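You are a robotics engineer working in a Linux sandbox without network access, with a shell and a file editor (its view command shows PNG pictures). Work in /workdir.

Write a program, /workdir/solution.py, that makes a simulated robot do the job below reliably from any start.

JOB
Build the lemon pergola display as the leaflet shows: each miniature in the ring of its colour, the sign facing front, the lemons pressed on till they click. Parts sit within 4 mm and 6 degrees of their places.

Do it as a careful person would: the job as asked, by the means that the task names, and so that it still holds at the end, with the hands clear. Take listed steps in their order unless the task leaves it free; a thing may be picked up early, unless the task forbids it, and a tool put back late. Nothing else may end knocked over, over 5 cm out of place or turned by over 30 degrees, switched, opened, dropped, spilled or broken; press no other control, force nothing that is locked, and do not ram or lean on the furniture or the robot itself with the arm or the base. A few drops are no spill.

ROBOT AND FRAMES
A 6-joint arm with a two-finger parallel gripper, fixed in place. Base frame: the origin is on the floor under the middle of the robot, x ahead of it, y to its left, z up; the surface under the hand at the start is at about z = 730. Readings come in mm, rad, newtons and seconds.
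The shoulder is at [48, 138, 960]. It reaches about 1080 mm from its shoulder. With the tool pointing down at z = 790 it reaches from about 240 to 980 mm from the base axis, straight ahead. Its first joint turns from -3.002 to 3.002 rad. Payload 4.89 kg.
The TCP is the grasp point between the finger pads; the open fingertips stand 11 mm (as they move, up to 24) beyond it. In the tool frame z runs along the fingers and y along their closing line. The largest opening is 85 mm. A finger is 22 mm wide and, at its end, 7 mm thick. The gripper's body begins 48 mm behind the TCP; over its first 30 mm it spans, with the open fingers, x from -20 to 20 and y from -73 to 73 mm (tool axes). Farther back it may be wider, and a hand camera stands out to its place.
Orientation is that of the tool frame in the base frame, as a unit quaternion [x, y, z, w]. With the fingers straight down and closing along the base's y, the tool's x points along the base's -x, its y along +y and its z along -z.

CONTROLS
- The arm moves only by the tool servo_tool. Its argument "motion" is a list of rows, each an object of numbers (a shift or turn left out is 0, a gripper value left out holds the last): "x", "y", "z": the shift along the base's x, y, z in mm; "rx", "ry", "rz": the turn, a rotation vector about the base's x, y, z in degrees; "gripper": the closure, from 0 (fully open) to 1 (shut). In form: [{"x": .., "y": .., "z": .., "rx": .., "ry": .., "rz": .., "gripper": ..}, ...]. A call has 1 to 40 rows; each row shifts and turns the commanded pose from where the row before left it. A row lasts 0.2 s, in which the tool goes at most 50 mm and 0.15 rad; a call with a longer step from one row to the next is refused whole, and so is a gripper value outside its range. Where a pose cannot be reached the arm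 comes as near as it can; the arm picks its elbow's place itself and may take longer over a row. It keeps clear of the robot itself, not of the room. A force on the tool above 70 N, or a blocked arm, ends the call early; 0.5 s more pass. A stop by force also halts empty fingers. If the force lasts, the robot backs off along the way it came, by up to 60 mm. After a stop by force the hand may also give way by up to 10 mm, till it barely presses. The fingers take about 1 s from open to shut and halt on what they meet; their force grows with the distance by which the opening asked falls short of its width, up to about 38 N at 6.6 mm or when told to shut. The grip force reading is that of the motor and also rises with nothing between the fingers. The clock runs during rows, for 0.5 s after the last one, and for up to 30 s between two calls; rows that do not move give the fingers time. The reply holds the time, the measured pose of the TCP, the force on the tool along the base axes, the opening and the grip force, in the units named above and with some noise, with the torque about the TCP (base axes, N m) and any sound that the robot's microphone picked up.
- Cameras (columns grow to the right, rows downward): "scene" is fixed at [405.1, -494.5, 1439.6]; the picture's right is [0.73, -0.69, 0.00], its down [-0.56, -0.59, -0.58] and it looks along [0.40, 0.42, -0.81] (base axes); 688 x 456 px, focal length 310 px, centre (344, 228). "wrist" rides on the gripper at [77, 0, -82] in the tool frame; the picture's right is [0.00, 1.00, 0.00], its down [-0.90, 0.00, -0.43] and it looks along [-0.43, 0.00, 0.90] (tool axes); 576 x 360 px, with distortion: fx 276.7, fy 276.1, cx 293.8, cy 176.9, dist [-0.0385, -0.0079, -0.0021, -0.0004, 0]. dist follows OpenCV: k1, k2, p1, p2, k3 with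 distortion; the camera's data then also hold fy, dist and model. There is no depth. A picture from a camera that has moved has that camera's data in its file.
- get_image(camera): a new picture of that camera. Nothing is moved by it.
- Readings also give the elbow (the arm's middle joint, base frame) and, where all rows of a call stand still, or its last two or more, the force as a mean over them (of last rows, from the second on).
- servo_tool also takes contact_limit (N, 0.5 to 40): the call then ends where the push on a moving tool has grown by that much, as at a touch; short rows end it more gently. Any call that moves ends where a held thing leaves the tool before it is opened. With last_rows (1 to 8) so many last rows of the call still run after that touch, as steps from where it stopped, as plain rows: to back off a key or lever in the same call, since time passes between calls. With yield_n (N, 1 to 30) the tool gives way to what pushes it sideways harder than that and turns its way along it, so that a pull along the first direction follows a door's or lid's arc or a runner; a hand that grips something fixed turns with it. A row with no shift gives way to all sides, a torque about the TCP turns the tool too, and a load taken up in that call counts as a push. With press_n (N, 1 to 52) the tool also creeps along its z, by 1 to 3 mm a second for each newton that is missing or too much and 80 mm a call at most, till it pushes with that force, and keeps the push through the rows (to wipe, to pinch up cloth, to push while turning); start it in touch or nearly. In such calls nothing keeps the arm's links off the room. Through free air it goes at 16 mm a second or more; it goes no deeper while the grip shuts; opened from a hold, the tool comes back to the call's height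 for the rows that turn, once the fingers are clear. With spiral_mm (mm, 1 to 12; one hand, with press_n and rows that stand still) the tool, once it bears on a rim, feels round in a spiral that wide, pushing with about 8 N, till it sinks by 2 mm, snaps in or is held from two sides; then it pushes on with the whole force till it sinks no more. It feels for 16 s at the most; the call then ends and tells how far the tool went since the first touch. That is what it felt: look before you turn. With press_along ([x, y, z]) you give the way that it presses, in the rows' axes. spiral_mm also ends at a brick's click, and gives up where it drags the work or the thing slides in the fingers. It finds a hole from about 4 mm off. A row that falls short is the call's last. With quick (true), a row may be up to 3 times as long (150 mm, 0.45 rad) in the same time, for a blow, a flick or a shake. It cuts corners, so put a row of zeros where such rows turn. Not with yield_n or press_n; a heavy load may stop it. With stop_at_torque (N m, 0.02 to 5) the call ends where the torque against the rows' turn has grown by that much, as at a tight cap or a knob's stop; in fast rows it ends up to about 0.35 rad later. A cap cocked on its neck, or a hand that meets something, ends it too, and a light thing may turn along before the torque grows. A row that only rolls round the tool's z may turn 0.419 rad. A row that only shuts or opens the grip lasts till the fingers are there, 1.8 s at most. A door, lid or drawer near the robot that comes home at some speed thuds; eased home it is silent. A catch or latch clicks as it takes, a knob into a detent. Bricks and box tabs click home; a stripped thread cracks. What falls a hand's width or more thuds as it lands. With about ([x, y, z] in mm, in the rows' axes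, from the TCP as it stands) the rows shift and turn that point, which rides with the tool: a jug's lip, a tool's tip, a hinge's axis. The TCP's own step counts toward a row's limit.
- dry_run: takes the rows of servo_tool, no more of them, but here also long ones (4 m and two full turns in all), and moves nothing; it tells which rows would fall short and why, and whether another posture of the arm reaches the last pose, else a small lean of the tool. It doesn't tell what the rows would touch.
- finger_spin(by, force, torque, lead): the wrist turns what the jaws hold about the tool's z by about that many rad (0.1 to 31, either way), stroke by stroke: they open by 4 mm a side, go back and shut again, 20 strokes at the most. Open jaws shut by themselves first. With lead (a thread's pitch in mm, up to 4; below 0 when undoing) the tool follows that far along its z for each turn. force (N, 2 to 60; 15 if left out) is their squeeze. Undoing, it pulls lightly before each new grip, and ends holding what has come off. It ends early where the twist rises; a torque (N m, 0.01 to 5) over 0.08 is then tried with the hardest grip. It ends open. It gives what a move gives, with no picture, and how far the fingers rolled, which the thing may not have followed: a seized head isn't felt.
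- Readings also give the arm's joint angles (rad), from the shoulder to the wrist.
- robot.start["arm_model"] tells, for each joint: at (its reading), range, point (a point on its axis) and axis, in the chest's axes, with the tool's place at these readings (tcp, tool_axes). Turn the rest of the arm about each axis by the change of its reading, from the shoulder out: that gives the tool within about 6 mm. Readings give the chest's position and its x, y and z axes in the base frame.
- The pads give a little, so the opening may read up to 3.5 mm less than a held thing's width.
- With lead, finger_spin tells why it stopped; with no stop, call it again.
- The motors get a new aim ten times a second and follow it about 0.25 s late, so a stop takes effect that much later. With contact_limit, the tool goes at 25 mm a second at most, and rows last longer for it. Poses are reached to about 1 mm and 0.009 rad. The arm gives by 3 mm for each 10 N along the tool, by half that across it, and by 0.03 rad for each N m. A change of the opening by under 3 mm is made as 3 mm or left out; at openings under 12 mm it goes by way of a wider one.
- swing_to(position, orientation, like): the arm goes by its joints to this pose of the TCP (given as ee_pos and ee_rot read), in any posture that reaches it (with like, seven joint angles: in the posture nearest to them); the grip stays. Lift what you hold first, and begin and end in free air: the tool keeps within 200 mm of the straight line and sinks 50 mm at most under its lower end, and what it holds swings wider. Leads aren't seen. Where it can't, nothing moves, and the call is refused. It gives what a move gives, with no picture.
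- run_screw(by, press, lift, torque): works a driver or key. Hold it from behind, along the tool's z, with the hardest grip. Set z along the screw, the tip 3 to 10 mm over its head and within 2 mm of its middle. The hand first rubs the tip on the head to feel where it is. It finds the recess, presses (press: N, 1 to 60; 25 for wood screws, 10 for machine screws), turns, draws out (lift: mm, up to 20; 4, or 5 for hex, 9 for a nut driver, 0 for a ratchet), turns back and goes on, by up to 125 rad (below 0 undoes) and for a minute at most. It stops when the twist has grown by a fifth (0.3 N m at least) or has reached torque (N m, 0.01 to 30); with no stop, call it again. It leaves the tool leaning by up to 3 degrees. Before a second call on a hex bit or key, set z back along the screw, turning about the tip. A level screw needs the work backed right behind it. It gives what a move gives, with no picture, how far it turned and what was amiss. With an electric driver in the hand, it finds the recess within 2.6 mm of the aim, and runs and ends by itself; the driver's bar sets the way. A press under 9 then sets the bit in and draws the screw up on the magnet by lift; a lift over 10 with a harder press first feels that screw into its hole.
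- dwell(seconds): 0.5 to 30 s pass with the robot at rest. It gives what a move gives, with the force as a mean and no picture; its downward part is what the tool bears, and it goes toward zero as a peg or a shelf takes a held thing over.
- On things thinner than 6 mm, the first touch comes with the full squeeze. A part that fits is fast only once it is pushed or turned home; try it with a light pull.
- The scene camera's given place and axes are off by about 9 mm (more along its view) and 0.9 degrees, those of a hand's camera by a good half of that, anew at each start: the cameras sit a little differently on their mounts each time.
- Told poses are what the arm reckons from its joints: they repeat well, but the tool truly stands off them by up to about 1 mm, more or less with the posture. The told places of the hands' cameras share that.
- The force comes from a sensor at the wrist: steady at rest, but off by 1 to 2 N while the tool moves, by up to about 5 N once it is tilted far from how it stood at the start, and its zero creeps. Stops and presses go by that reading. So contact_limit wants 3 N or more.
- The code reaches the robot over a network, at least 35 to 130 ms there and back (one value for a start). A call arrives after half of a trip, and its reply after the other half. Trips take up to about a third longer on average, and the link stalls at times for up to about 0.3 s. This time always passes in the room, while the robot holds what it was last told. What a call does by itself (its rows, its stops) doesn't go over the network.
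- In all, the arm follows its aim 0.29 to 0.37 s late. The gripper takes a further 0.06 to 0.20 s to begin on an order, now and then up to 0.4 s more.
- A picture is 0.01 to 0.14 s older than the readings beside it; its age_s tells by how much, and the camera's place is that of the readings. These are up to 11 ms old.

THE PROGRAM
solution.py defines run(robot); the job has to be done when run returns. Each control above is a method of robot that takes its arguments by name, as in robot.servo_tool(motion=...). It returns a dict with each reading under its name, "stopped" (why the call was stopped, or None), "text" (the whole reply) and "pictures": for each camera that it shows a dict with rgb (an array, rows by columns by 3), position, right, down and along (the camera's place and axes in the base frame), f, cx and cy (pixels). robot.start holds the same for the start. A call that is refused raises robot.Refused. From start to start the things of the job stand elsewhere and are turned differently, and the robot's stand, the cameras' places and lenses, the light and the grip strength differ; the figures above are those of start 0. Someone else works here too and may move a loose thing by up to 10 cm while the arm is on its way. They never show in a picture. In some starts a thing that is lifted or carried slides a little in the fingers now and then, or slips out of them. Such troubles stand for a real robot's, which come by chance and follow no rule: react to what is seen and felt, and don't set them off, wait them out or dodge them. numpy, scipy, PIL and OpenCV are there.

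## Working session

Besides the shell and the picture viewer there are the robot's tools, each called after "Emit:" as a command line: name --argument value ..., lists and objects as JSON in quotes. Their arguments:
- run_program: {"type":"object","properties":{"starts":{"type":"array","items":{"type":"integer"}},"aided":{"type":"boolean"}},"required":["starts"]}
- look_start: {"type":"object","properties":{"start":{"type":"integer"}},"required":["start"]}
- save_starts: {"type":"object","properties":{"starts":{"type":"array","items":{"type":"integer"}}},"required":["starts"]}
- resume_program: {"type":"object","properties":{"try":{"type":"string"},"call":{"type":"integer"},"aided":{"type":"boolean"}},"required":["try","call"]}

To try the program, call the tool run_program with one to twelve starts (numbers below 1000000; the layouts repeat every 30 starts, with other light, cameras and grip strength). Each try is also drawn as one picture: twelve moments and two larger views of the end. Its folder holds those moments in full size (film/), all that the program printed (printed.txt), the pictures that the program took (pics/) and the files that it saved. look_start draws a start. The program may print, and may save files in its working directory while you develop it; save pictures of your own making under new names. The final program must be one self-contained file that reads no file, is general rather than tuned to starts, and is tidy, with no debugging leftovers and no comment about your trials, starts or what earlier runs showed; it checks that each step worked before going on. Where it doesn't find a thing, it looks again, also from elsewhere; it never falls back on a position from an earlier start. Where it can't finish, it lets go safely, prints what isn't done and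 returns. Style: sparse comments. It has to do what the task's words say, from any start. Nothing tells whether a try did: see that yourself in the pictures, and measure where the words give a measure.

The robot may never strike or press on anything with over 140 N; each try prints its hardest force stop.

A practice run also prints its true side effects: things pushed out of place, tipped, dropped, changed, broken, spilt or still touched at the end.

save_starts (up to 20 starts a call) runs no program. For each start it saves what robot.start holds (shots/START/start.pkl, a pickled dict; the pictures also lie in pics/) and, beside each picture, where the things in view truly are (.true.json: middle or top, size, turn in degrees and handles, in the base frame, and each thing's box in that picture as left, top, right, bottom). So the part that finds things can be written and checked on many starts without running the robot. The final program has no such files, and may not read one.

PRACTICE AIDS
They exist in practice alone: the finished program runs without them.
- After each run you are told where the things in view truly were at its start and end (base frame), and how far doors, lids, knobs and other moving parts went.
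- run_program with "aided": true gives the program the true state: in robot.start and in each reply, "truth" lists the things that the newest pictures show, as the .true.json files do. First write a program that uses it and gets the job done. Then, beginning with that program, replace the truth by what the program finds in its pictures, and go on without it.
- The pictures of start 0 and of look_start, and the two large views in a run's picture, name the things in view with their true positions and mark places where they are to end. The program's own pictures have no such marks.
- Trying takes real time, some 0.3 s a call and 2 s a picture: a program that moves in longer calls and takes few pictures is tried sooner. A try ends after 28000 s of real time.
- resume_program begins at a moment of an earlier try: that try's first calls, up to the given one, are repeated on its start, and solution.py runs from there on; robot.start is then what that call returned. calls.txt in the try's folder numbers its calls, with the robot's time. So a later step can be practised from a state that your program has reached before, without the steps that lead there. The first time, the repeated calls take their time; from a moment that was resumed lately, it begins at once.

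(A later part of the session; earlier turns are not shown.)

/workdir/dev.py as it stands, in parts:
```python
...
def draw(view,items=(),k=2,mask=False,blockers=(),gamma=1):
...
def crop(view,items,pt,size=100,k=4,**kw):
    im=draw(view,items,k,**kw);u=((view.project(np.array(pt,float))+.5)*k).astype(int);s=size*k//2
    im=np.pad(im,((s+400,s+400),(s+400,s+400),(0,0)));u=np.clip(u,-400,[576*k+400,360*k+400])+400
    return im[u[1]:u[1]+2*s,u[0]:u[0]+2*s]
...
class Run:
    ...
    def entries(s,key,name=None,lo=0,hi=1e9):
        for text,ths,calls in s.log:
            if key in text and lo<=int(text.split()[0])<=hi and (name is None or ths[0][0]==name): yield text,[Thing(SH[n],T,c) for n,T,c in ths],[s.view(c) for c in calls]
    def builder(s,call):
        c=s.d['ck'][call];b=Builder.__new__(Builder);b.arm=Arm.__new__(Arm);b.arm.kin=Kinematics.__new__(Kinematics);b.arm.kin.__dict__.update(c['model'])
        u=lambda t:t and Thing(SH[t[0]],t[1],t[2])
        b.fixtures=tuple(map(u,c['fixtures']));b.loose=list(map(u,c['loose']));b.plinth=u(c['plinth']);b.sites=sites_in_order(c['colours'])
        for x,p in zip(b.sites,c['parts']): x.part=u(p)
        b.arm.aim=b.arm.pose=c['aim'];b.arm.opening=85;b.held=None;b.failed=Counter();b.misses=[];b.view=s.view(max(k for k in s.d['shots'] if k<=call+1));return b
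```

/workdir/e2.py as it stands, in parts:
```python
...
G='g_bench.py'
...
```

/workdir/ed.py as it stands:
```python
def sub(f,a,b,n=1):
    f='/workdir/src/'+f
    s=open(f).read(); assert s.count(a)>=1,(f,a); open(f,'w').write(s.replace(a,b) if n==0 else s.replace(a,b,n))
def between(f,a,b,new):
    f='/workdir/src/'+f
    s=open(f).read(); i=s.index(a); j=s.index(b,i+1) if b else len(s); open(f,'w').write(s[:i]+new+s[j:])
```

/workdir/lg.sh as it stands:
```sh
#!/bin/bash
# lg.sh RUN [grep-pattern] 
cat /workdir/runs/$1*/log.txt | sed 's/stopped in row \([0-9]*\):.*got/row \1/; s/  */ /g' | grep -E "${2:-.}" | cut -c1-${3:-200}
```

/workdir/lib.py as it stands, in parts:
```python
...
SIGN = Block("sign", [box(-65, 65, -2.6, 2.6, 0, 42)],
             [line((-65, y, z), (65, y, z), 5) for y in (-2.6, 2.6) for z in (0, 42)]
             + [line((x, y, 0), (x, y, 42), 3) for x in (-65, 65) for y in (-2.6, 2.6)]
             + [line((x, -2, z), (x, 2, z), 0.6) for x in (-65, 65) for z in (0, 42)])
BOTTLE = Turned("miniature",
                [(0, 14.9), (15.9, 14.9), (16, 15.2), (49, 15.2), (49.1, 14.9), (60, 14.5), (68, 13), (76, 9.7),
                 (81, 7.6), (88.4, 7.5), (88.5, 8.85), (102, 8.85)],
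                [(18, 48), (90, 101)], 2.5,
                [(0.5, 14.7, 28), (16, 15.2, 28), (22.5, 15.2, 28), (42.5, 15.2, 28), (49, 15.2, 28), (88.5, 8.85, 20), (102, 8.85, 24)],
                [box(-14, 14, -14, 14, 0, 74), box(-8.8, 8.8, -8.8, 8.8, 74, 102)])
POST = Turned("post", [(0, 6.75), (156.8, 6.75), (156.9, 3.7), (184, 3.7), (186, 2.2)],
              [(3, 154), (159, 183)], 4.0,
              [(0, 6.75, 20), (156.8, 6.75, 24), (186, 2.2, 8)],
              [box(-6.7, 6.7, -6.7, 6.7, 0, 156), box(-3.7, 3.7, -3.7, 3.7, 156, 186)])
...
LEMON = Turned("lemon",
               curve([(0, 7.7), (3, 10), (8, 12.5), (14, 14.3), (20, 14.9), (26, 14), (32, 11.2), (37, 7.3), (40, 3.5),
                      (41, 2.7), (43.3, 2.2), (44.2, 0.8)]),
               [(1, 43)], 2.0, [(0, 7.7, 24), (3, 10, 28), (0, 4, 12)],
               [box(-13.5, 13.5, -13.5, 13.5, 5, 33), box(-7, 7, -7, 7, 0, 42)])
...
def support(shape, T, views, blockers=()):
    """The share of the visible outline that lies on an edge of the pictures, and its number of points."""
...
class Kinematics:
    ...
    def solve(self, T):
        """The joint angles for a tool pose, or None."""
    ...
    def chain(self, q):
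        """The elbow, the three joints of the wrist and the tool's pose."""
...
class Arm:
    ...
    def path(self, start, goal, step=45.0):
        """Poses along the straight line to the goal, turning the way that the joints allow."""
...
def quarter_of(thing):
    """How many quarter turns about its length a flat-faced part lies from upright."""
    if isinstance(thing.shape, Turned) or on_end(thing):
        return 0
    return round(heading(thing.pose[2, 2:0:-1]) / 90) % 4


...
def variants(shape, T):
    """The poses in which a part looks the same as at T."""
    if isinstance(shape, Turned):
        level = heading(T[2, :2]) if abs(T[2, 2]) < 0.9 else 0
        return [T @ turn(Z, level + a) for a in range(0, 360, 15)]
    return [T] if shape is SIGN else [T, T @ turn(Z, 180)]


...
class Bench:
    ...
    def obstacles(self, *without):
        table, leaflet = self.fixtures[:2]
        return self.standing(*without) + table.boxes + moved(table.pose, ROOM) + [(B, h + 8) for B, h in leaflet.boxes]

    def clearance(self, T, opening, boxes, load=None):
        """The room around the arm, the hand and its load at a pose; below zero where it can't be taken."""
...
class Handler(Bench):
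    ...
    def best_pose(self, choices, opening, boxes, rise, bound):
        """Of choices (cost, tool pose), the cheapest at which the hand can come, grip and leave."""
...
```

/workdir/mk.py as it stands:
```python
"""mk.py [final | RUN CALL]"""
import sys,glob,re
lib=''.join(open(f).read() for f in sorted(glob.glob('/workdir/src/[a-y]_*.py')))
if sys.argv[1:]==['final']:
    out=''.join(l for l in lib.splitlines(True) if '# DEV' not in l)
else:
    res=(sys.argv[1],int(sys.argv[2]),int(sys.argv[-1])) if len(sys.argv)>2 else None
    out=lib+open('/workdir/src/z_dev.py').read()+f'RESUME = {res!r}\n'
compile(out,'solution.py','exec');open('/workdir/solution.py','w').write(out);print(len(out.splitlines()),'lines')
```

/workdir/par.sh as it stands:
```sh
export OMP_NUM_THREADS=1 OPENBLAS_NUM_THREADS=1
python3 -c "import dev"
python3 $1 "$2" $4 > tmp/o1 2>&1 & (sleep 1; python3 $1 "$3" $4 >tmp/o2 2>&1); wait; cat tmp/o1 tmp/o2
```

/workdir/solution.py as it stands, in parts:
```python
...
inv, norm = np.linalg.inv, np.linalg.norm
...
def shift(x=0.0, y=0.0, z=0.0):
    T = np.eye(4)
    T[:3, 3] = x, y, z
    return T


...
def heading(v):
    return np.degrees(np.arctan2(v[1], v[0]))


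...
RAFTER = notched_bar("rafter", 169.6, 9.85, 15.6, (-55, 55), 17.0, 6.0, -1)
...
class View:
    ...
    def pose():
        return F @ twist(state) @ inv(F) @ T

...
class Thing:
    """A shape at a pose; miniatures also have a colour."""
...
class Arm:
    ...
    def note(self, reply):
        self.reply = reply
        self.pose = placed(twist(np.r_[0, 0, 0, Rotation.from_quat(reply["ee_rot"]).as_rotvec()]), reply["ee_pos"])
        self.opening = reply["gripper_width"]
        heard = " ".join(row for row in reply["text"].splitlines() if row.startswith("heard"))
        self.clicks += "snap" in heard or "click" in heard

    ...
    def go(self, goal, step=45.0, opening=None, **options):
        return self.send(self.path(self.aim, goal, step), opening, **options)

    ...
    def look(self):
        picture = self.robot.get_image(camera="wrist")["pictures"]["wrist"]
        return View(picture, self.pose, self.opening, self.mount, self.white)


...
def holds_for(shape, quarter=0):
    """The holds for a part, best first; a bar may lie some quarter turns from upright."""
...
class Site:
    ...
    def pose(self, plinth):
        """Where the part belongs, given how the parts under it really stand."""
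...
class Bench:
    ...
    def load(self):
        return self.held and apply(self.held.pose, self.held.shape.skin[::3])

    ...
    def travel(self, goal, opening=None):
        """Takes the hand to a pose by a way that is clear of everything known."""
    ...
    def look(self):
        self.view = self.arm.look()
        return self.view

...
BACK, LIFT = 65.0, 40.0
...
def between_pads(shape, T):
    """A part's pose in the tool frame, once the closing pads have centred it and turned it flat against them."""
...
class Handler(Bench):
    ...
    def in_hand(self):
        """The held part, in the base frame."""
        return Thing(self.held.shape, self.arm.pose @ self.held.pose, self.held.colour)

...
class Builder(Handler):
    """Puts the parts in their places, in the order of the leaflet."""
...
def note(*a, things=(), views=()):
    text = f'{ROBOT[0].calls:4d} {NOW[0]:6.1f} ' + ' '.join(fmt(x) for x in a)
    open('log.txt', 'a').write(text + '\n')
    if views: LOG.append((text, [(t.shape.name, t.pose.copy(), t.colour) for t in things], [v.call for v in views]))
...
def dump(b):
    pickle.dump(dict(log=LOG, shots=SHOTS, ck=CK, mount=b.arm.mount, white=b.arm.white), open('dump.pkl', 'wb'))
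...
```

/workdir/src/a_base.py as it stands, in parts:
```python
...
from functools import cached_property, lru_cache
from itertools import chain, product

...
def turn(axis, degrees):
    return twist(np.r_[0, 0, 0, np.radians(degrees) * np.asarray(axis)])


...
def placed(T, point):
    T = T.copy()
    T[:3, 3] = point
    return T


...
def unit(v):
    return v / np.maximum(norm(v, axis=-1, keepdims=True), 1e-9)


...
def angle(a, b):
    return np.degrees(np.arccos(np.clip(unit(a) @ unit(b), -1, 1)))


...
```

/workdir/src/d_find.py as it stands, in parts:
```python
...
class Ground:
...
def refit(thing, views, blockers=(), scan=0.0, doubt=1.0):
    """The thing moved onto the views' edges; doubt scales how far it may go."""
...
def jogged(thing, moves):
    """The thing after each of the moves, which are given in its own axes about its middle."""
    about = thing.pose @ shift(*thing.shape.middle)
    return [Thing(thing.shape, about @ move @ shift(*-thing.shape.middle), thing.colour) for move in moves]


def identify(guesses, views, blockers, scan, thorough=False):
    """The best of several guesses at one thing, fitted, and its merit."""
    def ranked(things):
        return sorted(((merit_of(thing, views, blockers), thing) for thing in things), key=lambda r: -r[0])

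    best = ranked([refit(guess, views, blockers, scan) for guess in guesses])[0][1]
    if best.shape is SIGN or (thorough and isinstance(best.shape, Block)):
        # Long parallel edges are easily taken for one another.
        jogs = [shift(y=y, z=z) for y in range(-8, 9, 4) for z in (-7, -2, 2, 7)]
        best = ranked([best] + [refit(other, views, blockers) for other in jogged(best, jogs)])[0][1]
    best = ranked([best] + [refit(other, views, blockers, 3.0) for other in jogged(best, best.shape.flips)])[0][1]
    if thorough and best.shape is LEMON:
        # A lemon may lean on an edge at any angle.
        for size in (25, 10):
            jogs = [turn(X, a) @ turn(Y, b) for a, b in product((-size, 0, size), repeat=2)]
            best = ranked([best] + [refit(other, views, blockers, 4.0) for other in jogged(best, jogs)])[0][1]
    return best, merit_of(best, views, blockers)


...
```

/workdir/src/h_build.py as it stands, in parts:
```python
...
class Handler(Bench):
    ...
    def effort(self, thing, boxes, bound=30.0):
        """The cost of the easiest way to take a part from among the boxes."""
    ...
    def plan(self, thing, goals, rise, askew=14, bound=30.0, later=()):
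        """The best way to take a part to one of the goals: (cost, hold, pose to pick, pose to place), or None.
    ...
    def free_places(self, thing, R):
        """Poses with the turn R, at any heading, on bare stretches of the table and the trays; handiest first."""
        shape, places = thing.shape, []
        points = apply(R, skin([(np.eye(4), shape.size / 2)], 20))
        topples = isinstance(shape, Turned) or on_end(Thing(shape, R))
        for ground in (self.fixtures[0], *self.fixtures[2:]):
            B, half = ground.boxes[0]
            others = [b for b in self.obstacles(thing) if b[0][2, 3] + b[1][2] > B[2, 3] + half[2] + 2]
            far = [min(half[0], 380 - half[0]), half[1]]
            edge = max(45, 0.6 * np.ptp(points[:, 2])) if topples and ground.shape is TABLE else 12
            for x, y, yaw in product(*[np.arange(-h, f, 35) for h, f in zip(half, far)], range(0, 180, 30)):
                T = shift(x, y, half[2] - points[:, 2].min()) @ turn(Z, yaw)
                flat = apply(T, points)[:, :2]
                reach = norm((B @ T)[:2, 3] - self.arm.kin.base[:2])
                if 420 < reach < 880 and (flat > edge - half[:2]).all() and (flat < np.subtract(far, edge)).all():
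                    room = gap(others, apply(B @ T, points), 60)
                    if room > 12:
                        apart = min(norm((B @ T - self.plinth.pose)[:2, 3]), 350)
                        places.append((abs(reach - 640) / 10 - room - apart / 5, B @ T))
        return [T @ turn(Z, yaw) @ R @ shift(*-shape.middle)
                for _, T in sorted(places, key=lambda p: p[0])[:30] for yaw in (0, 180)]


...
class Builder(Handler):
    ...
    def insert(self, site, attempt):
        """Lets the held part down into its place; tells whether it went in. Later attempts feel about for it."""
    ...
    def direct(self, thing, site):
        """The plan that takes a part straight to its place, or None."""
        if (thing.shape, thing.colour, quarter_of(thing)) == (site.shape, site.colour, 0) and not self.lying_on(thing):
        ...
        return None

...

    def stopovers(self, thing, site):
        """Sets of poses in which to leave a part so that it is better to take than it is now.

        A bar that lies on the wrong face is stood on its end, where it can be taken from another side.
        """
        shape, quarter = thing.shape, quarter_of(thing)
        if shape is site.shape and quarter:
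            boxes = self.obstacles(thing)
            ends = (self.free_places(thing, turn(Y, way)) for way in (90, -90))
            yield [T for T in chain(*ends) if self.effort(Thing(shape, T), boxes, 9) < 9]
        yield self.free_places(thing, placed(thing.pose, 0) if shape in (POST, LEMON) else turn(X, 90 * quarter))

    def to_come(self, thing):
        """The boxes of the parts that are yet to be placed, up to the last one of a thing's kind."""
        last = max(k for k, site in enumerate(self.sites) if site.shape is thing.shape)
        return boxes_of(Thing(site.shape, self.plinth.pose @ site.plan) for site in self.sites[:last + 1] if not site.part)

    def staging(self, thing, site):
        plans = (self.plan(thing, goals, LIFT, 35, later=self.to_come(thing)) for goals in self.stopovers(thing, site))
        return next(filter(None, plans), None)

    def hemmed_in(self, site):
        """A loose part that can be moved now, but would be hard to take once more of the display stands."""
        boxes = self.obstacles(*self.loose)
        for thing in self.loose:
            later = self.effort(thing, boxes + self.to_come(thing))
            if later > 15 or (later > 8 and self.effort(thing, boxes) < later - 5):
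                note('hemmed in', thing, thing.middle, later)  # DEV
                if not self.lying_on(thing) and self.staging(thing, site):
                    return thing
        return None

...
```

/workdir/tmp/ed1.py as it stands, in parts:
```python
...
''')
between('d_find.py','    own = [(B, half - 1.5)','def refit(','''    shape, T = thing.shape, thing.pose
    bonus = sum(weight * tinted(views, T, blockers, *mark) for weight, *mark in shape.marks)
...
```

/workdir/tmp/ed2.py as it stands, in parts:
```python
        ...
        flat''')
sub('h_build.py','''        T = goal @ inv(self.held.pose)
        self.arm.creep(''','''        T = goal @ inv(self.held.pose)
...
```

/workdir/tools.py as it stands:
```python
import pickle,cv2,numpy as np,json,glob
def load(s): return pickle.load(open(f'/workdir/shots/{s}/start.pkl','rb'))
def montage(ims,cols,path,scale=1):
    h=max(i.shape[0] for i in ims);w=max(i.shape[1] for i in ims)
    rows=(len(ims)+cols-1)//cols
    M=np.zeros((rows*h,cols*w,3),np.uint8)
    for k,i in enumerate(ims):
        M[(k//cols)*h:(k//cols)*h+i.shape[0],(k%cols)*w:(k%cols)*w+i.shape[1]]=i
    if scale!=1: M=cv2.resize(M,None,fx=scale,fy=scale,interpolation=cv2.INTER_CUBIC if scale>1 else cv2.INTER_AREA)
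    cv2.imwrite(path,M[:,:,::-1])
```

```bash
cd /workdir && ./lg.sh 025_start10 '.' 150 | awk '$1>=417 && $1<=465' | grep -v creep; echo; ./lg.sh 025_start14 'plan|in hand|lowered|measure|hover|inspect' 130 | awk '$1>=425 && $1<=458'
```

```text
 417 758.6 set down 0.44
 419 762.1 --- checkpoint 15 cpu 64.30
 423 769.3 inspect rafter [744.8 343.6 737.9] [1.0 0.3 -0.2] tilt 0.11 merit 0.53
 423 769.3 plan 0.25 tilts 0.11 0.00 open 24 [-12.0 0.0 19.2]
 426 774.3 hover [0.1 0.1 0.0] merit 0.53
 428 779.2 shut 10.00 [-0.2 -0.3 -0.4] [-0.2 0.0 0.3]
 433 789.2 in hand 0 [-0.0 0.2 -0.0] [0.0 -0.0 -0.1] merit 0.53
 433 789.2 in hand 0.05 [-0.0 0.2 -1.1] [0.0 -0.5 -0.0] merit 0.54
 433 789.2 in hand 0.17 [0.0 0.2 -1.2] [0.0 -0.5 -0.0] merit 0.54
 433 789.2 track [0.0 -0.1 0.2] -0.02 [0.92 47]
 435 790.4 track [-0.4 -0.1 -0.1] -0.02 [0.85 50]
 437 794.9 lowered high 5.11 [-0.2 -0.1] [-1.1 -1.1 0.2] [0.2 -0.1 0.0]
 442 799.1 in hand 0 [0.0 0.1 -0.0] [0.0 0.0 0.1] merit 0.52
 442 799.1 in hand 0.05 [-0.0 0.1 -0.8] [0.0 0.7 0.0] merit 0.54
 442 799.1 in hand 0.17 [-0.4 0.1 -0.6] [0.0 0.2 0.0] merit 0.51
 442 799.1 track [-0.2 -0.0 0.3] -0.05 [0.89 49]
 444 800.2 track [0.0 -0.1 0.4] -0.02 [0.92 45]
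 449 807.6 lowered high 4.92 [0.4 -0.1] [-0.9 -0.5 0.1] [0.1 -0.1 0.0]
 454 811.8 in hand 0 [0.0 -0.1 -0.0] [-0.0 0.0 -0.1] merit 0.53
 454 811.8 in hand 0.05 [-0.0 -0.2 -0.2] [-0.0 -0.1 -0.1] merit 0.53
 454 811.8 in hand 0.17 [-0.2 -0.2 -0.1] [-0.0 0.0 -0.1] merit 0.53
 454 811.8 track [0.1 -0.2 0.1] -0.01 [0.92 47]
 456 812.9 track [-0.1 -0.1 0.2] -0.03 [0.91 44]
 461 820.3 lowered high 5.11 [-0.4 0.4] [-0.1 -1.1 0.1] [0.1 -0.0 0.0]

 425 825.3 lowered high -0.13 [0.3 0.0] [-0.5 -0.6 1.2] [0.2 -0.1 -0.0]
 430 831.2 measure rafter [0.4 -0.4 -0.3] 1.12 merit 0.79
 434 836.7 inspect rafter [670.8 -407.8 753.6] [0.0 0.4 0.4] tilt 4.70 merit 0.74
 434 836.7 plan 0.45 tilts 4.70 0.00 open 24 [12.0 -0.0 19.2]
 437 841.1 hover [0.0 0.1 0.0] merit 0.65
 444 854.2 in hand 0 [0.0 -0.2 0.0] [-0.0 -0.0 0.0] merit 0.54
 444 854.2 in hand 0.05 [0.1 0.1 3.8] [-0.0 -0.2 0.1] merit 0.63
 444 854.2 in hand 0.17 [1.0 0.0 2.7] [-0.1 -2.5 0.2] merit 0.74
 448 861.2 lowered high -4.22 [0.7 -0.1] [-1.0 -0.6 4.9] [0.0 -0.2 0.0]
 453 868.3 measure rafter [0.6 -0.3 -0.5] 0.82 merit 0.78
 457 872.4 measure beam [-0.1 0.1 -0.1] 0.82 merit 0.79
```

```bash
cd /workdir && ./lg.sh 025_start10 'inspect rafter|stage|hover' 150 | awk '$1>=390 && $1<=570'; cat > t26.py <<'EOF'
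from dev import *
r=Run('025_start10');tiles=[]
for key,c in (('inspect',400),('inspect',423),('hover',426),('in hand 0 ',433)):
    for text,ths,vs in r.entries(key,None,c,c):
        t=ths[0]
        for v in vs[-2 if key=='inspect' else -1:]:
            tiles.append(crop(v,[(t.shape,t.pose)],t.middle,260,2))
cv2.imwrite('tmp/a.png',np.vstack([np.hstack(tiles[:3]),np.hstack(tiles[3:6])])[...,::-1])
EOF
python3 t26.py
```

```text
 400 722.0 inspect rafter [658.4 -542.8 745.9] [0.3 -0.6 -1.1] tilt 1.20 merit 0.76
 400 722.0 stage rafter 4.47 tilts 1.20 0.00 open 24 [-70.0 0.0 19.2] to [673.9 342.5 756.9]
 403 729.6 hover [0.1 0.3 0.3] merit 0.77
 423 769.3 inspect rafter [744.8 343.6 737.9] [1.0 0.3 -0.2] tilt 0.11 merit 0.53
 426 774.3 hover [0.1 0.1 0.0] merit 0.53
 553 940.1 inspect rafter [715.4 344.0 738.1] [-0.4 -1.1 1.2] tilt 0.11 merit 0.81
 556 950.2 hover [-0.1 0.1 -0.0] merit 0.73
```

View /workdir/tmp/a.png

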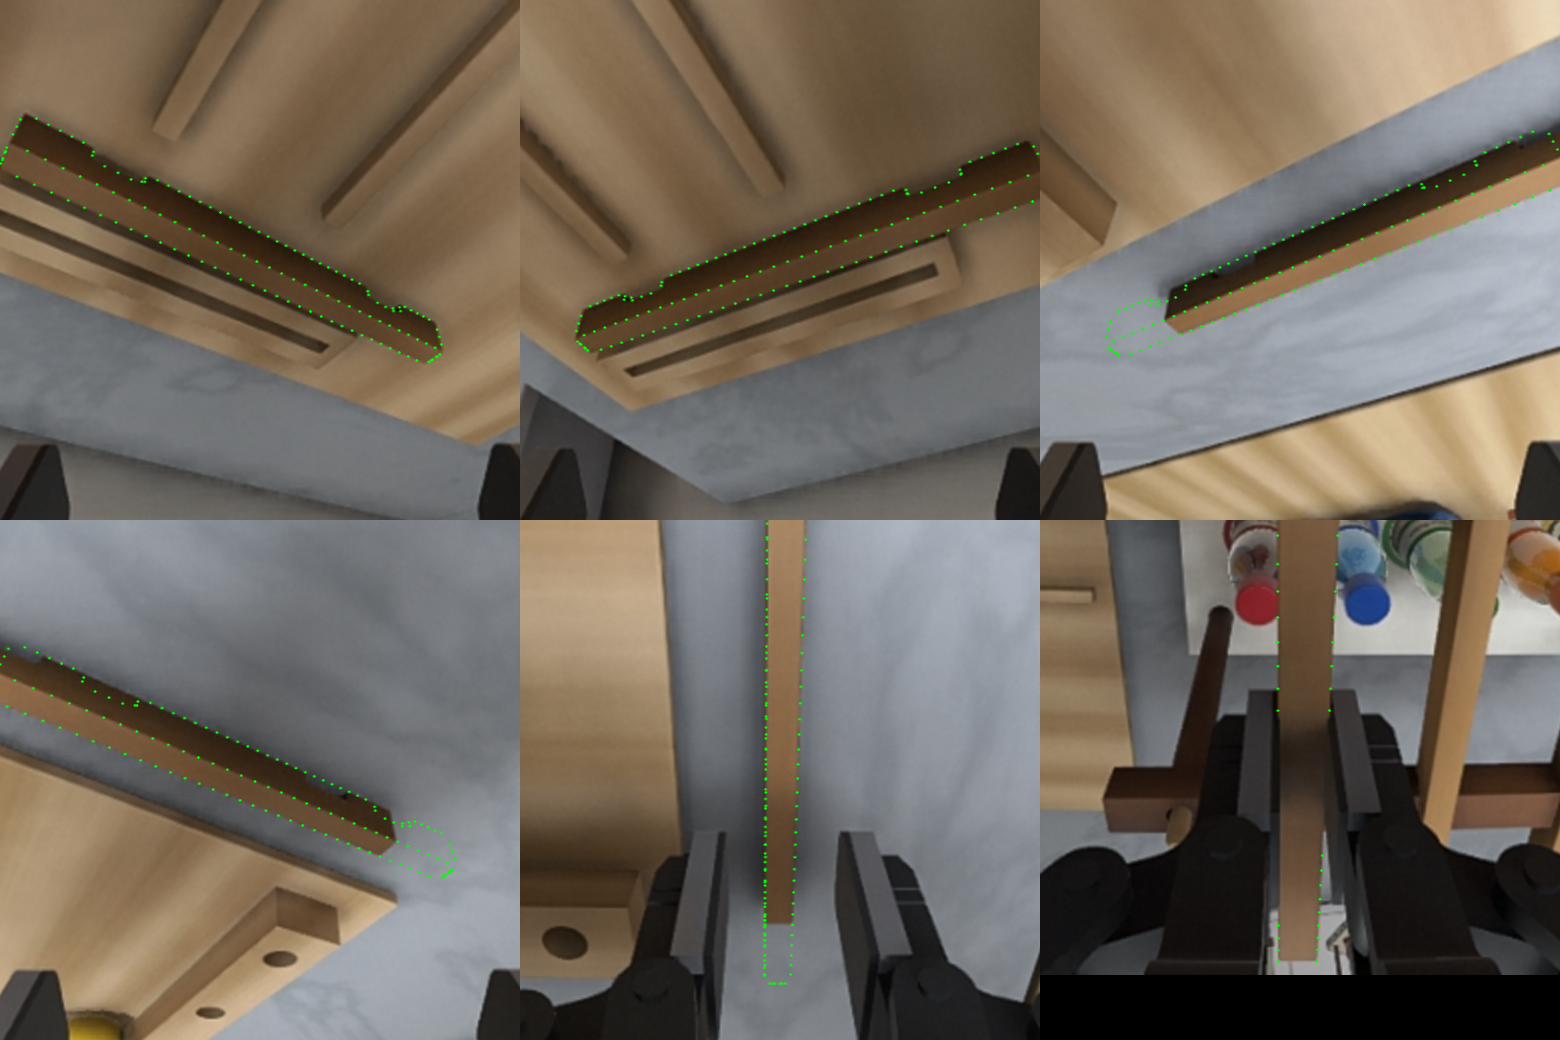

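```bash
cd /workdir && ./lg.sh 025_start10 '.' 150 | awk '$1>=403 && $1<=417' | grep -v creep; cat > t26.py <<'EOF'
from dev import *
import sys
r=Run(sys.argv[1]);tiles=[]
for key,c in eval(sys.argv[2]):
    for text,ths,vs in r.entries(key,None,c,c):
        for v in vs[-2 if key=='inspect' else -1:]:
            tiles.append(draw(v,[(t.shape,t.pose) for t in ths],1))
if len(tiles)%2: tiles.append(tiles[0]*0)
cv2.imwrite('tmp/a.png',np.vstack([np.hstack(tiles[i:i+2]) for i in range(0,len(tiles),2)])[...,::-1])
EOF
python3 t26.py 025_start10 "[('hover',403),('in hand 0.17',410)]"
```

```text
 403 729.6 hover [0.1 0.3 0.3] merit 0.77
 405 734.8 shut 10.00 [-1.0 -1.5 -0.2] [-0.0 0.4 0.6]
 411 749.1 in hand 0 [-0.0 0.1 -0.0] [0.0 -0.0 0.1] merit 0.48
 411 749.1 in hand 0.05 [-0.0 0.0 -0.9] [-0.0 -0.6 0.1] merit 0.38
 411 749.1 in hand 0.17 [0.5 0.1 -0.4] [-0.0 -1.0 0.1] merit 0.40
 417 758.6 set down 0.44
```

View /workdir/tmp/a.png

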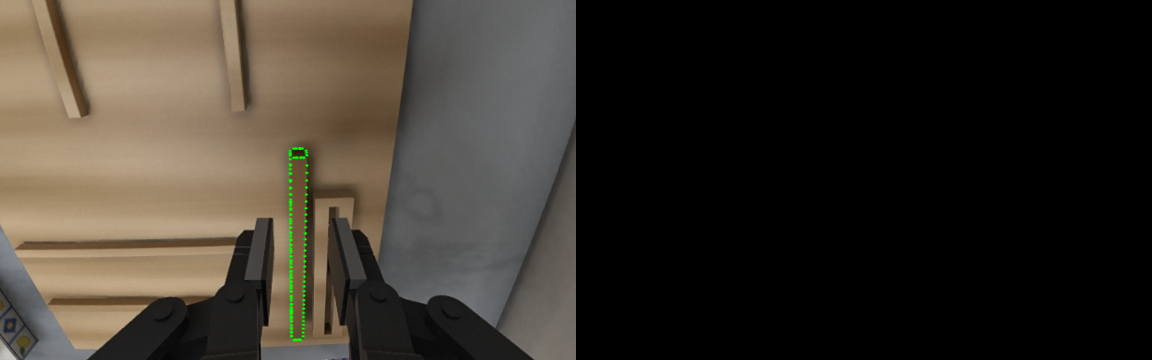

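```bash
cd /workdir && python3 t26.py 025_start10 "[('in hand 0 ',411),('in hand 0 ',520)]"; ./lg.sh 025_start10 'in hand|set down' 150 | awk '$1>=513 && $1<=530'
```

```text
 517 884.6 in hand 0 [0.0 -0.1 -0.0] [0.0 0.0 -0.0] merit 0.54
 517 884.6 in hand 0.05 [-0.0 -0.1 -1.1] [-0.0 1.7 -0.1] merit 0.62
 517 884.6 in hand 0.17 [-0.2 -0.1 -1.1] [-0.0 1.7 -0.1] merit 0.62
 523 893.8 set down 2.91
```

View /workdir/tmp/a.png

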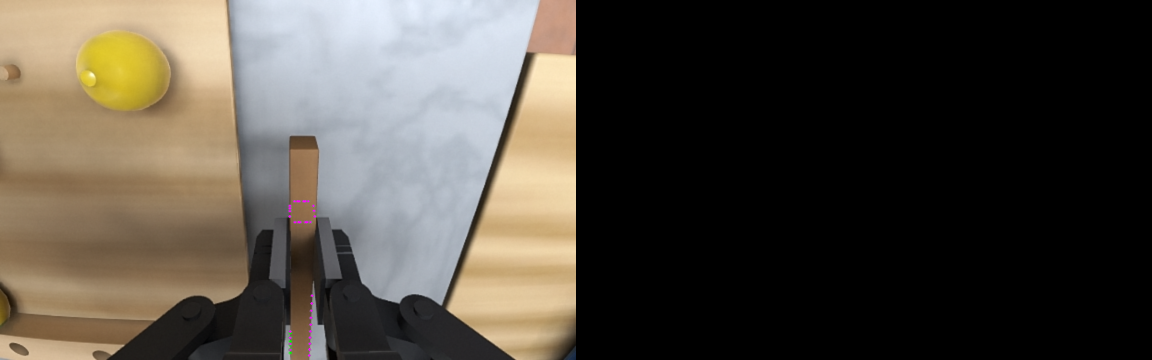

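```bash
cd /workdir && ./lg.sh 025_start10 'checkpoint' | awk '$1>380 && $1<420'; sed -n '403,411p' runs/025_start10/calls.txt; python3 mk.py 025_start10 396 405 && cat >> solution.py <<'EOF'
def _build(self):
    arm=self.arm
    t=min(self.loose,key=lambda t:norm(t.middle-[658,-543,746]));self.loose.remove(t)
    d=pickle.load(open('/workdir/runs/025_start10/dump.pkl','rb'))
    P=[e for e in d['log'] if 'hover' in e[0] and e[0].split()[0]=='403'][0][1][0][1]
    self.held=Thing(RAFTER,between_pads(RAFTER,inv(arm.pose)@P));self.hold=holds_for(RAFTER)[0]
    def show(k):
        v=self.look();note('step',k,arm.pose[:3,3],heading(arm.pose[:,0]),arm.reply['force'],things=[self.in_hand()],views=[v])
    show(0);arm.go(shift(z=LIFT) @ arm.aim, 5, contact_limit=30);show(1)
    goal=d['shots'][409][1] if 409 in d['shots'] else d['shots'][408][1]
    send=arm.send
    def chunks(poses,opening=None,**k):
        for i in range(0,len(poses),4): send(poses[i:i+4]);show(i)
        return True
    arm.send=chunks;self.travel(goal)
Builder.build=_build;Builder.stand_back=lambda s:None
EOF
```

```text
 396 712.9 --- checkpoint 15 cpu 59.49
 419 762.1 --- checkpoint 15 cpu 64.30
403 729.6 s get_image
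404 733.2 s servo_tool
405 734.8 s servo_tool
406 737.1 s servo_tool
407 746.1 s servo_tool
408 748.1 s servo_tool
409 748.1 s get_image
410 749.1 s servo_tool
411 749.2 s get_image
2038 lines
```

Emit:
resume_program --try "025_start10" --call 405

```text
start 10: the program ran to its end; ended at 758 s after 29 calls; force stops 0; side effects: pg rafter2 is still touched; picture: runs/026_start10/film.png
truly, at the start (base frame, mm): tiled pergola plinth middle [635.0, -141.0, 744.0], turned -91.0 degrees; chestnut post middle [798.0, 271.0, 831.0], turned -90.0 degrees; chestnut post middle [798.0, 203.0, 831.0], turned -90.0 degrees; chestnut post middle [798.0, 135.0, 831.0], turned -90.0 degrees; chestnut post middle [798.0, 67.0, 831.0], turned -90.0 degrees; notched beam middle [904.0, -510.0, 742.0], turned -68.0 degrees; notched beam middle [789.0, -458.0, 754.0], turned 93.0 degrees; pergola rafter middle [638.0, -367.0, 754.0], turned 93.0 degrees; pergola rafter middle [646.0, -397.0, 754.0], turned -92.0 degrees; pergola rafter middle [659.0, -543.0, 746.0], turned -94.0 degrees; pergola rafter middle [657.0, -445.0, 754.0], turned 73.0 degrees; lemon display miniature middle [703.0, 112.0, 789.0], turned -77.0 degrees; melon display miniature middle [703.0, 283.0, 789.0], turned -110.0 degrees; pistachio display miniature middle [703.0, 55.0, 789.0], turned -66.0 degrees; aniseed display miniature middle [703.0, 169.0, 789.0], turned -88.0 degrees; berry display miniature middle [703.0, 226.0, 789.0], turned -99.0 degrees
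truly, at the end (base frame, mm): tiled pergola plinth middle [635.0, -141.0, 744.0], turned -91.0 degrees; chestnut post middle [577.0, -249.0, 829.0], turned -136.0 degrees; chestnut post middle [582.0, -30.0, 829.0], turned -106.0 degrees; notched beam middle [690.0, -142.0, 901.0], turned 89.0 degrees; notched beam middle [580.0, -140.0, 901.0], turned 88.0 degrees; pergola rafter middle [634.0, -165.0, 905.0], turned 88.0 degrees; pergola rafter middle [706.0, 333.0, 786.0], turned 90.0 degrees; pergola rafter middle [636.0, -69.0, 905.0], turned 89.0 degrees; lemon display miniature middle [642.0, -55.0, 801.0], turned -94.0 degrees; melon display miniature middle [641.0, -96.0, 801.0], turned -171.0 degrees; pistachio display miniature middle [640.0, -140.0, 801.0], turned -97.0 degrees; pergola sign middle [575.0, -139.0, 769.0], turned -91.0 degrees; lemon finial middle [608.0, 271.0, 760.0], turned -90.0 degrees; lemon finial middle [756.0, 119.0, 753.0], turned 96.0 degrees; lemon finial middle [648.0, 154.0, 753.0], turned 16.0 degrees; lemon finial middle [599.0, 36.0, 753.0], turned 83.0 degrees
Not placed: 1 x rafter, 4 x lemon; a part would not stay in its place.
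calls 434 cpu 1
```

```bash
cd /workdir && ./lg.sh 026_start10 'step' 150; cat > t29.py <<'EOF'
from dev import *
r=Run('026_start10');tiles=[]
for text,ths,vs in r.entries('step'):
    tiles.append(draw(vs[0],[(t.shape,t.pose) for t in ths],1)[60:,140:440])
while len(tiles)%5: tiles.append(tiles[0]*0)
cv2.imwrite('tmp/a.png',np.vstack([np.hstack(tiles[i:i+5]) for i in range(0,len(tiles),5)])[...,::-1])
EOF
python3 t29.py
```

```text
 408 735.9 step 0 [728.3 -546.4 765.9] -3.44 [-1.2 -1.4 0.0]
 410 738.5 step 1 [728.5 -546.6 806.1] -3.44 [-0.5 -1.1 -0.9]
 412 740.4 step 0 [728.5 -546.7 921.0] -3.44 [-0.6 -1.1 -1.4]
 414 742.0 step 4 [728.8 -546.8 979.0] -3.44 [0.0 -0.6 -0.6]
 416 743.7 step 8 [720.1 -429.1 978.5] 20.98 [0.4 -1.2 -0.2]
 418 745.4 step 12 [712.1 -312.0 978.9] 45.17 [-0.5 -1.1 -0.4]
 420 747.0 step 16 [703.7 -194.6 978.8] 69.80 [-0.3 -0.5 -0.7]
 422 748.6 step 20 [695.1 -77.8 978.7] 94.46 [0.0 -1.2 -0.4]
 424 750.4 step 24 [686.6 39.4 978.9] 118.98 [-1.0 -1.8 -0.4]
 426 752.1 step 28 [678.1 156.8 978.4] 143.53 [-0.5 -0.7 -0.6]
 428 753.7 step 32 [669.0 274.1 979.2] 167.94 [0.0 -0.9 -0.7]
 430 755.3 step 36 [665.5 332.5 978.9] -179.89 [0.3 -1.5 -0.7]
 432 757.0 step 40 [665.8 332.4 863.9] -179.89 [-0.8 -0.3 -0.1]
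 434 758.2 step 44 [666.0 332.4 806.7] -179.89 [-0.8 -0.5 -0.9]
```

View /workdir/tmp/a.png

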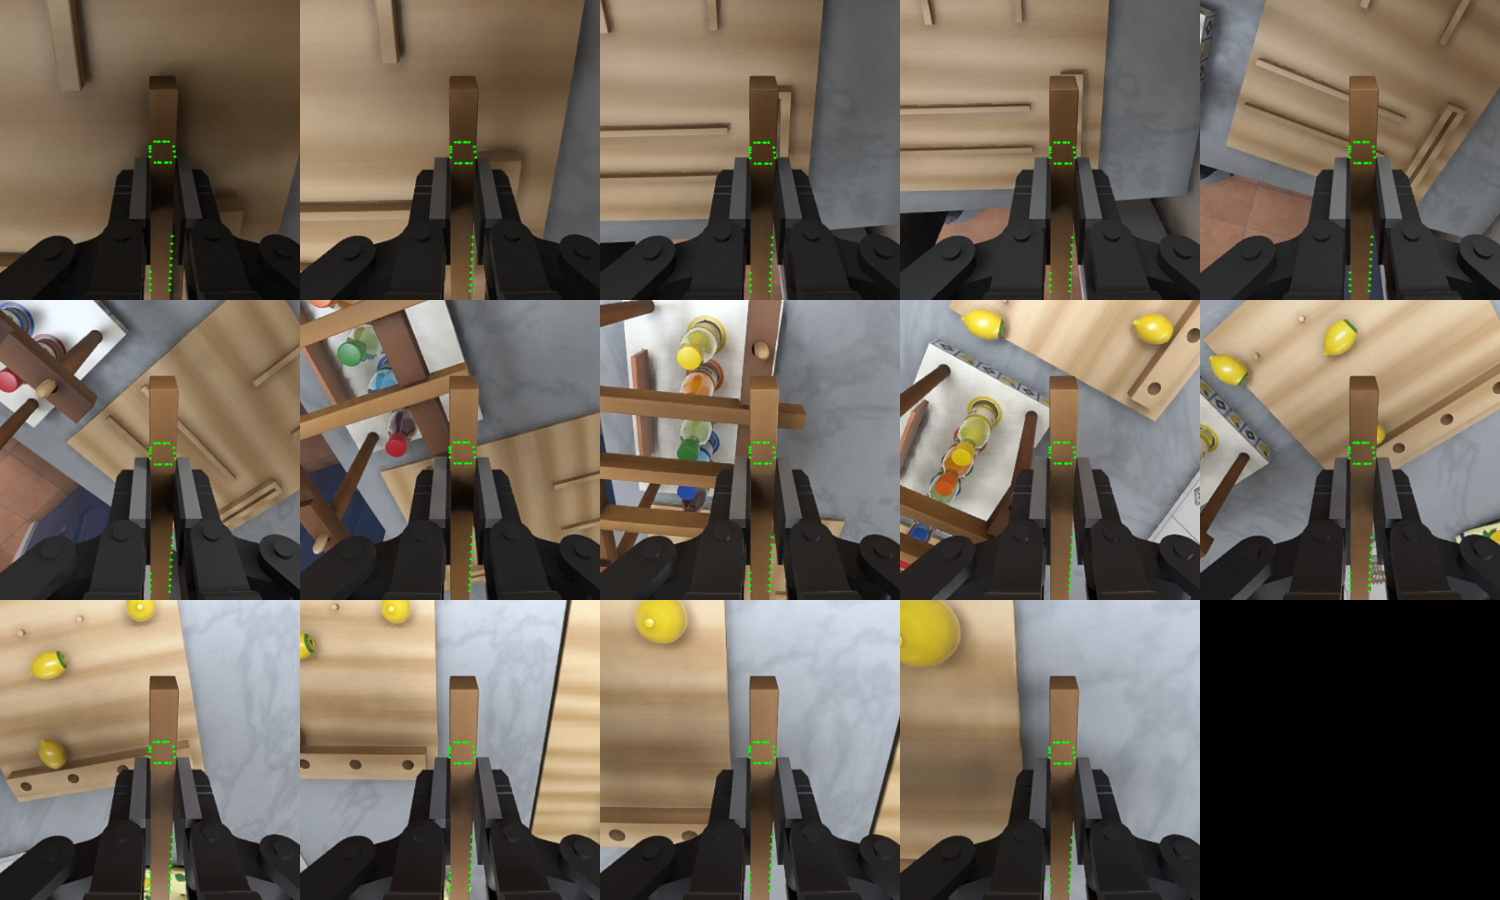

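```bash
cd /workdir && cat > t30.py <<'EOF'
from dev import *
import sys,copy
def slid(thing,views,blockers):
    ds=np.arange(-60,61,2.0)
    sc=np.array([(lambda s:(s[0]-0.25)*s[1])(support(thing.shape,thing.pose@shift(d),views,blockers)) for d in ds])
    near=sc[np.abs(ds)<=4].max();far=np.where(np.abs(ds)>4,sc,-99)
    return far.max()-near,ds[far.argmax()]
for name in sys.argv[1].split():
    r=Run(name);out=[];o2=[]
    for text,ths,vs in r.entries('in hand 0 '):
        t=ths[0]
        if isinstance(t.shape,Block):
            v=copy.copy(vs[1]);v.twin=vs[0];g,d=slid(t,[v],[]);out.append(f"{t.shape.name[0]}{g:.0f}"+(f"@{text.split()[0]}({d:.0f})" if g>2 else ''))
    for text,ths,vs in r.entries('inspect'):
        t=ths[0]
        if isinstance(t.shape,Block):
            g,d=slid(t,vs,[]);o2.append(f"{t.shape.name[0]}{g:.0f}"+(f"@{text.split()[0]}({d:.0f})" if g>0 else ''))
    print(name,' '.join(out),'| insp',' '.join(o2),flush=True)
EOF
bash par.sh t30.py "025_start10 025_start11 025_start12 025_start13 025_start14 024_start6" "022_start0 022_start7 022_start9 022_start1 021_start3 021_start5"
```

```text
025_start10 s-5 b-2 b-11 r-9 r-3 r-4 r8@411(-34) r9@433(-30) r8@442(-30) r7@454(-30) r7@466(-30) r9@478(-30) r9@490(-30) r8@499(-30) r9@508(-30) r8@517(-30) r-6 | insp s-42 b-159 b-146 r-50 r-44 r-46 r-44 r71@423(-30) r-47
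025_start11 s-4 b-1 b-23 r-8 r-8 r-7 r-4 | insp s-30 b-138 b-152 r-43 r-48 r-47 r-47
025_start12 s-6 b-4 b-2 r-5 r-6 r-2 r-6 | insp s-32 b-146 b-152 r-44 r-46 r-44 r-46
025_start13 s4@167(30) b-4 b-0 b-5 r-3 r-4 r-7 r-11 | insp s-34 b-150 b-87 b-96 r-48 r-49 r-43 r-49
025_start14 s-11 b-2 b8@325(-20) b1 r-10 r-8 r-9 r-0 | insp s-40 b-129 b-91 b-89 r-47 r-42 r-50 r-48
024_start6 r-7 r-3 r1 r-7 | insp r-62 r-44 r-46 r-61 r-45
022_start0 s5@165(22) b-4 b-2 b-1 b-2 r-5 r-3 r-3 r-8 | insp s-28 b-121 b-137 r-45 r-39 r-44 r-38
022_start7 b2 s4@220(20) b-0 b-11 r-3 r-3 r-7 r-2 | insp b-144 b-147 s-48 b-157 b-134 r-50 r-42 r-41 r-49
022_start9 s-8 b-5 b-2 r-4 r-5 r-7 r-4 | insp s-46 b-151 b-152 r-43 r-40 r-46 r-45
022_start1 s-2 b-1 b-3 r-5 r-1 r-6 r-5 | insp s-28 b-130 b-125 r-47 r-41 r-39 r-38
021_start3  | insp s-37 b-137 b-148 r-56 r-39 r-45 r-44 r-45
021_start5  | insp s-43 b-70 b-142 b-156 r-47 r-47 r-43 r-44
```

```bash
cd /workdir && cat > tmp/ed3.py <<'EOF'
import sys; sys.path.insert(0,'/workdir')
from ed import *
sub('d_find.py','''    if best.shape is SIGN or (thorough''','''    if thorough and isinstance(best.shape, Block):
        best = refit(ranked(jogged(best, [shift(x) for x in range(-60, 61, 2)]))[0][1], views, blockers)
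    if best.shape is SIGN or (thorough''')
sub('h_build.py','''        return [T @ turn(Z, yaw) @ R @ shift(*-shape.middle)
                for _, T in sorted(places, key=lambda p: p[0])[:30] for yaw in (0, 180)]
''','''        return [T @ turn(Z, yaw) @ R @ shift(*-shape.middle)
                for _, T in sorted(places, key=lambda p: p[0]) for yaw in (0, 180)]
''')
between('h_build.py','    def stopovers(self','    def to_come(','''    def stopovers(self, thing, site):
        """Sets of poses in which to leave a part so that it is better to take than it is now, the best set first."""
        shape, quarter = thing.shape, quarter_of(thing)
        if shape in (BOTTLE, LEMON):
            yield self.free_places(thing, np.eye(4))
        if isinstance(shape, Turned):
            # A lying part is taken from its top, so that should point towards the robot.
            places = self.free_places(thing, turn(Y, 90) if shape is POST else placed(thing.pose, 0))
            yield (T for T in places if T[:2, 2] @ unit(T[:2, 3]) < -0.7)
            yield places
            return
        if shape is site.shape and quarter:
            # A bar that lies on the wrong face is stood on its end, where it can be taken from another side.
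            boxes, ends = self.obstacles(thing), zip(*(self.free_places(thing, turn(Y, way)) for way in (90, -90)))
            yield (T for T in chain(*ends) if self.effort(Thing(shape, T), boxes, 9) < 9)
        yield self.free_places(thing, turn(X, 90 * quarter))

''')
between('h_build.py','    def staging(self','    def hemmed_in(','''    def staging(self, thing, site):
        """The plan that takes a part to a stopover, or None."""
        if self.effort(thing, self.obstacles(thing)) >= 30:
            return None
        plans = (self.plan(thing, list(islice(goals, 72)), LIFT, 35, later=self.to_come(thing))
                 for goals in self.stopovers(thing, site))
        return next(filter(None, plans), None)

''')
sub('a_base.py','import chain, product','import chain, islice, product')
EOF
python3 tmp/ed3.py && cat > t31.py <<'EOF'
from dev import *
import sys
for spec in sys.argv[1].split():
    name,ck=spec.split(':');r=Run(name);ck=max(c for c in r.d['ck'] if c<=int(ck));b=r.builder(ck);site=next(s for s in b.sites if not s.part)
    for t in b.loose:
        if t.shape is not LEMON: continue
        t0=time.time();p=b.staging(t,site);out=f'{name} {ck} {t.middle} {t.pose[:3,2]} {time.time()-t0:.0f}s '
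        if p:
            c,h,pick,place=p;goal=place@inv(h.tool);out+=f'cost {c:.1f} tilts {angle(pick[:3,2],-Z):.0f} {angle(place[:3,2],-Z):.0f} to {goal[:3,3]} {goal[:3,2]}'
            if site.shape is LEMON:
                old=t.pose;t.pose=goal;d=b.direct(t,site);out+=f' direct {d and round(d[0],1)}';t.pose=old
        print(out,flush=True)
EOF
bash par.sh t31.py "025_start13:540 025_start14:548 025_start14:131" "025_start11:520 025_start11:29 025_start10:670"
```

```text
025_start13 535 [600.96 209.06 744.13] [ 0.78 -0.59 -0.2 ] 3s cost 2.6 tilts 15 4 to [726.62 598.83 753.68] [-0.12 -0.97 -0.2 ] direct 8.6
025_start14 543 [608.63  59.64 743.46] [ 0.94 -0.27 -0.19] 3s cost 3.3 tilts 15 4 to [784.62 447.65 752.95] [-0.27 -0.94 -0.19] direct 10.4
025_start14 131 [608.63  59.64 743.46] [ 0.94 -0.27 -0.19] 3s cost 2.6 tilts 15 4 to [794.31  21.9  752.95] [-0.7  -0.68 -0.19]
025_start14 131 [561.7  204.21 751.94] [ 0.99 -0.07  0.11] 1s cost 4.8 tilts 38 45 to [568.7  426.76 729.6 ] [-0. -0.  1.]
025_start14 131 [762.75 186.33 750.69] [ 0.54 -0.84  0.1 ] 4s cost 21.2 tilts 31 19 to [ 695.8  -622.18  744.29] [-0.99 -0.05  0.1 ]
025_start14 131 [598.21 333.55 752.04] [0.89 0.45 0.05] 1s cost 7.7 tilts 27 60 to [568.7  426.76 729.6 ] [-0. -0.  1.]
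025_start11 516 [665.85 181.46 753.61] [ 1.   -0.03  0.07] 4s cost 3.1 tilts 18 11 to [794.94 407.93 753.12] [-0.52 -0.85  0.07] direct None
025_start11 516 [654.56 526.97 748.16] [ 0.81  0.54 -0.23] 3s cost 2.1 tilts 2 2 to [722.92 268.45 762.61] [-0.43 -0.87 -0.23] direct None
025_start11 29 [579.94 333.01 745.76] [0.78 0.62 0.1 ] 1s cost 4.8 tilts 40 45 to [654.29 527.23 730.27] [-0.  0.  1.]
025_start11 29 [804.35 338.4  754.19] [-0.36 -0.93  0.12] 1s 
025_start11 29 [665.85 181.46 753.61] [ 1.   -0.03  0.07] 3s cost 24.4 tilts 32 61 to [619.29 527.21 730.27] [-0.  0.  1.]
025_start11 29 [592.   435.37 741.36] [ 0.38  0.92 -0.04] 4s cost 16.9 tilts 15 2 to [641.18 530.19 746.69] [-0.99 -0.13 -0.04]
025_start10 667 [598.76  36.23 753.  ] [-0.96 -0.23  0.12] 5s cost 8.7 tilts 16 7 to [715.07 398.94 744.72] [-0.28 -0.95  0.12] direct 6.2
```

```bash
cd /workdir && cat > t32.py <<'EOF'
from dev import *
r=Run('025_start11');b=r.builder(516);site=next(s for s in b.sites if not s.part);G=site.pose(b.plinth.pose);print(site,G[:3,3])
t=b.loose[0];c,h,pick,place=b.staging(t,site);t.pose=place@inv(h.tool);print(t.pose)
boxes=b.obstacles();goals=variants(LEMON,G)
for h in sorted([h for h in holds_for(LEMON) if h.cost<10 and h.opening>40],key=lambda h:heading(h.tool[[2,0],2]*[-1,1])):
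    c,T=b.best_pose([(0,g@h.tool) for g in goals],h.opening,boxes,site.sink+15,40)
    out=f"pitch {heading(h.tool[[2,0],2]*[-1,1]):.0f} place {c:.1f}"
    c,T=b.best_pose([(0,g@h.tool) for g in variants(LEMON,t.pose)],h.opening,b.obstacles(t),LIFT,40);out+=f' | pick {c:.1f}'
    Ts=sorted((g@h.tool for g in variants(LEMON,t.pose)),key=lambda T:T[2,2])[:2]
    for T in Ts: out+=f'  tilt {angle(T[:3,2],-Z):.0f} {b.arm.kin.solve(T)} {b.clearance(T,44,b.obstacles(t)):.0f}'
    print(out)
EOF
python3 t32.py
```

```text
lemon at (-110, 55) on the plinth [743.45 119.21 909.74]
[[ -0.05   0.85  -0.52 794.94]
 [ -0.05  -0.52  -0.85 407.93]
 [ -1.    -0.02   0.07 753.12]
 [  0.     0.     0.     1.  ]]
pitch -135 place 40.0 | pick 40.0  tilt 49 None -99  tilt 51 None -99
pitch -120 place 40.0 | pick 40.0  tilt 34 None -99  tilt 37 None -99
pitch -105 place 40.0 | pick 40.0  tilt 19 [ 0.39  1.26  0.47  1.46  1.77 -0.6 ] 8  tilt 24 [ 0.45  1.16  0.74  1.74  1.97 -0.51] 1
pitch -90 place 40.0 | pick 0.1  tilt 4 [ 0.35  1.05  0.92  1.92  1.62 -0.67] 10  tilt 16 [ 0.41  1.    1.09  2.19  1.83 -0.63] 3
pitch -75 place 40.0 | pick 0.2  tilt 11 [ 0.29  0.94  1.21  2.29  1.45 -0.72] 9  tilt 18 [ 0.36  0.92  1.34  2.56  1.65 -0.72] 2
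pitch -60 place 4.1 | pick 40.0  tilt 26 [ 0.23  0.9   1.42  2.65  1.26 -0.74] -37  tilt 29 [ 0.29  0.9   1.51  2.91  1.45 -0.78] -35
pitch -45 place 2.3 | pick 40.0  tilt 41 [ 0.17  0.94  1.55  3.    1.06 -0.71] -66  tilt 43 [ 0.22  0.95  1.61  3.23  1.22 -0.79] -46
pitch -30 place 1.0 | pick 40.0  tilt 56 [ 0.12  1.04  1.59  3.37  0.86 -0.62] -42  tilt 57 [ 0.15  1.05  1.62  3.54  0.99 -0.75] -31
pitch -15 place 0.3 | pick 40.0  tilt 71 [ 0.08  1.21  1.51  3.76  0.7  -0.42] -64  tilt 71 [ 0.1   1.21  1.53  3.84  0.78 -0.63] -58
pitch 0 place 0.0 | pick 40.0  tilt 86 [ 0.06  1.41  1.29  4.15  0.62 -2.98] -82  tilt 86 None -99
pitch 15 place 0.3 | pick 40.0  tilt 71 [0.08 1.21 1.51 3.76 0.7  2.72] -64  tilt 71 [0.06 1.21 1.48 3.69 0.62 2.93] -67
pitch 30 place 1.0 | pick 40.0  tilt 56 [0.12 1.04 1.59 3.37 0.86 2.52] -42  tilt 57 [0.15 1.05 1.62 3.54 0.99 2.39] -31
pitch 45 place 2.3 | pick 40.0  tilt 41 [0.17 0.94 1.55 3.   1.06 2.43] -66  tilt 43 [0.22 0.95 1.61 3.23 1.22 2.35] -46
pitch 60 place 4.1 | pick 40.0  tilt 26 [0.23 0.9  1.42 2.65 1.26 2.41] -37  tilt 29 [0.29 0.9  1.51 2.91 1.45 2.36] -35
pitch 75 place 40.0 | pick 0.5  tilt 11 [0.29 0.94 1.21 2.29 1.45 2.42] 9  tilt 18 [0.36 0.92 1.34 2.56 1.65 2.42] 2
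pitch 90 place 40.0 | pick 0.4  tilt 4 [0.35 1.05 0.92 1.92 1.62 2.47] 10  tilt 16 [0.41 1.   1.09 2.19 1.83 2.51] 3
pitch 105 place 40.0 | pick 40.0  tilt 19 [0.39 1.26 0.47 1.46 1.77 2.54] 8  tilt 24 [0.45 1.16 0.74 1.74 1.97 2.63] 1
pitch 120 place 40.0 | pick 40.0  tilt 34 None -99  tilt 37 None -99
pitch 135 place 40.0 | pick 40.0  tilt 49 None -99  tilt 51 None -99
```

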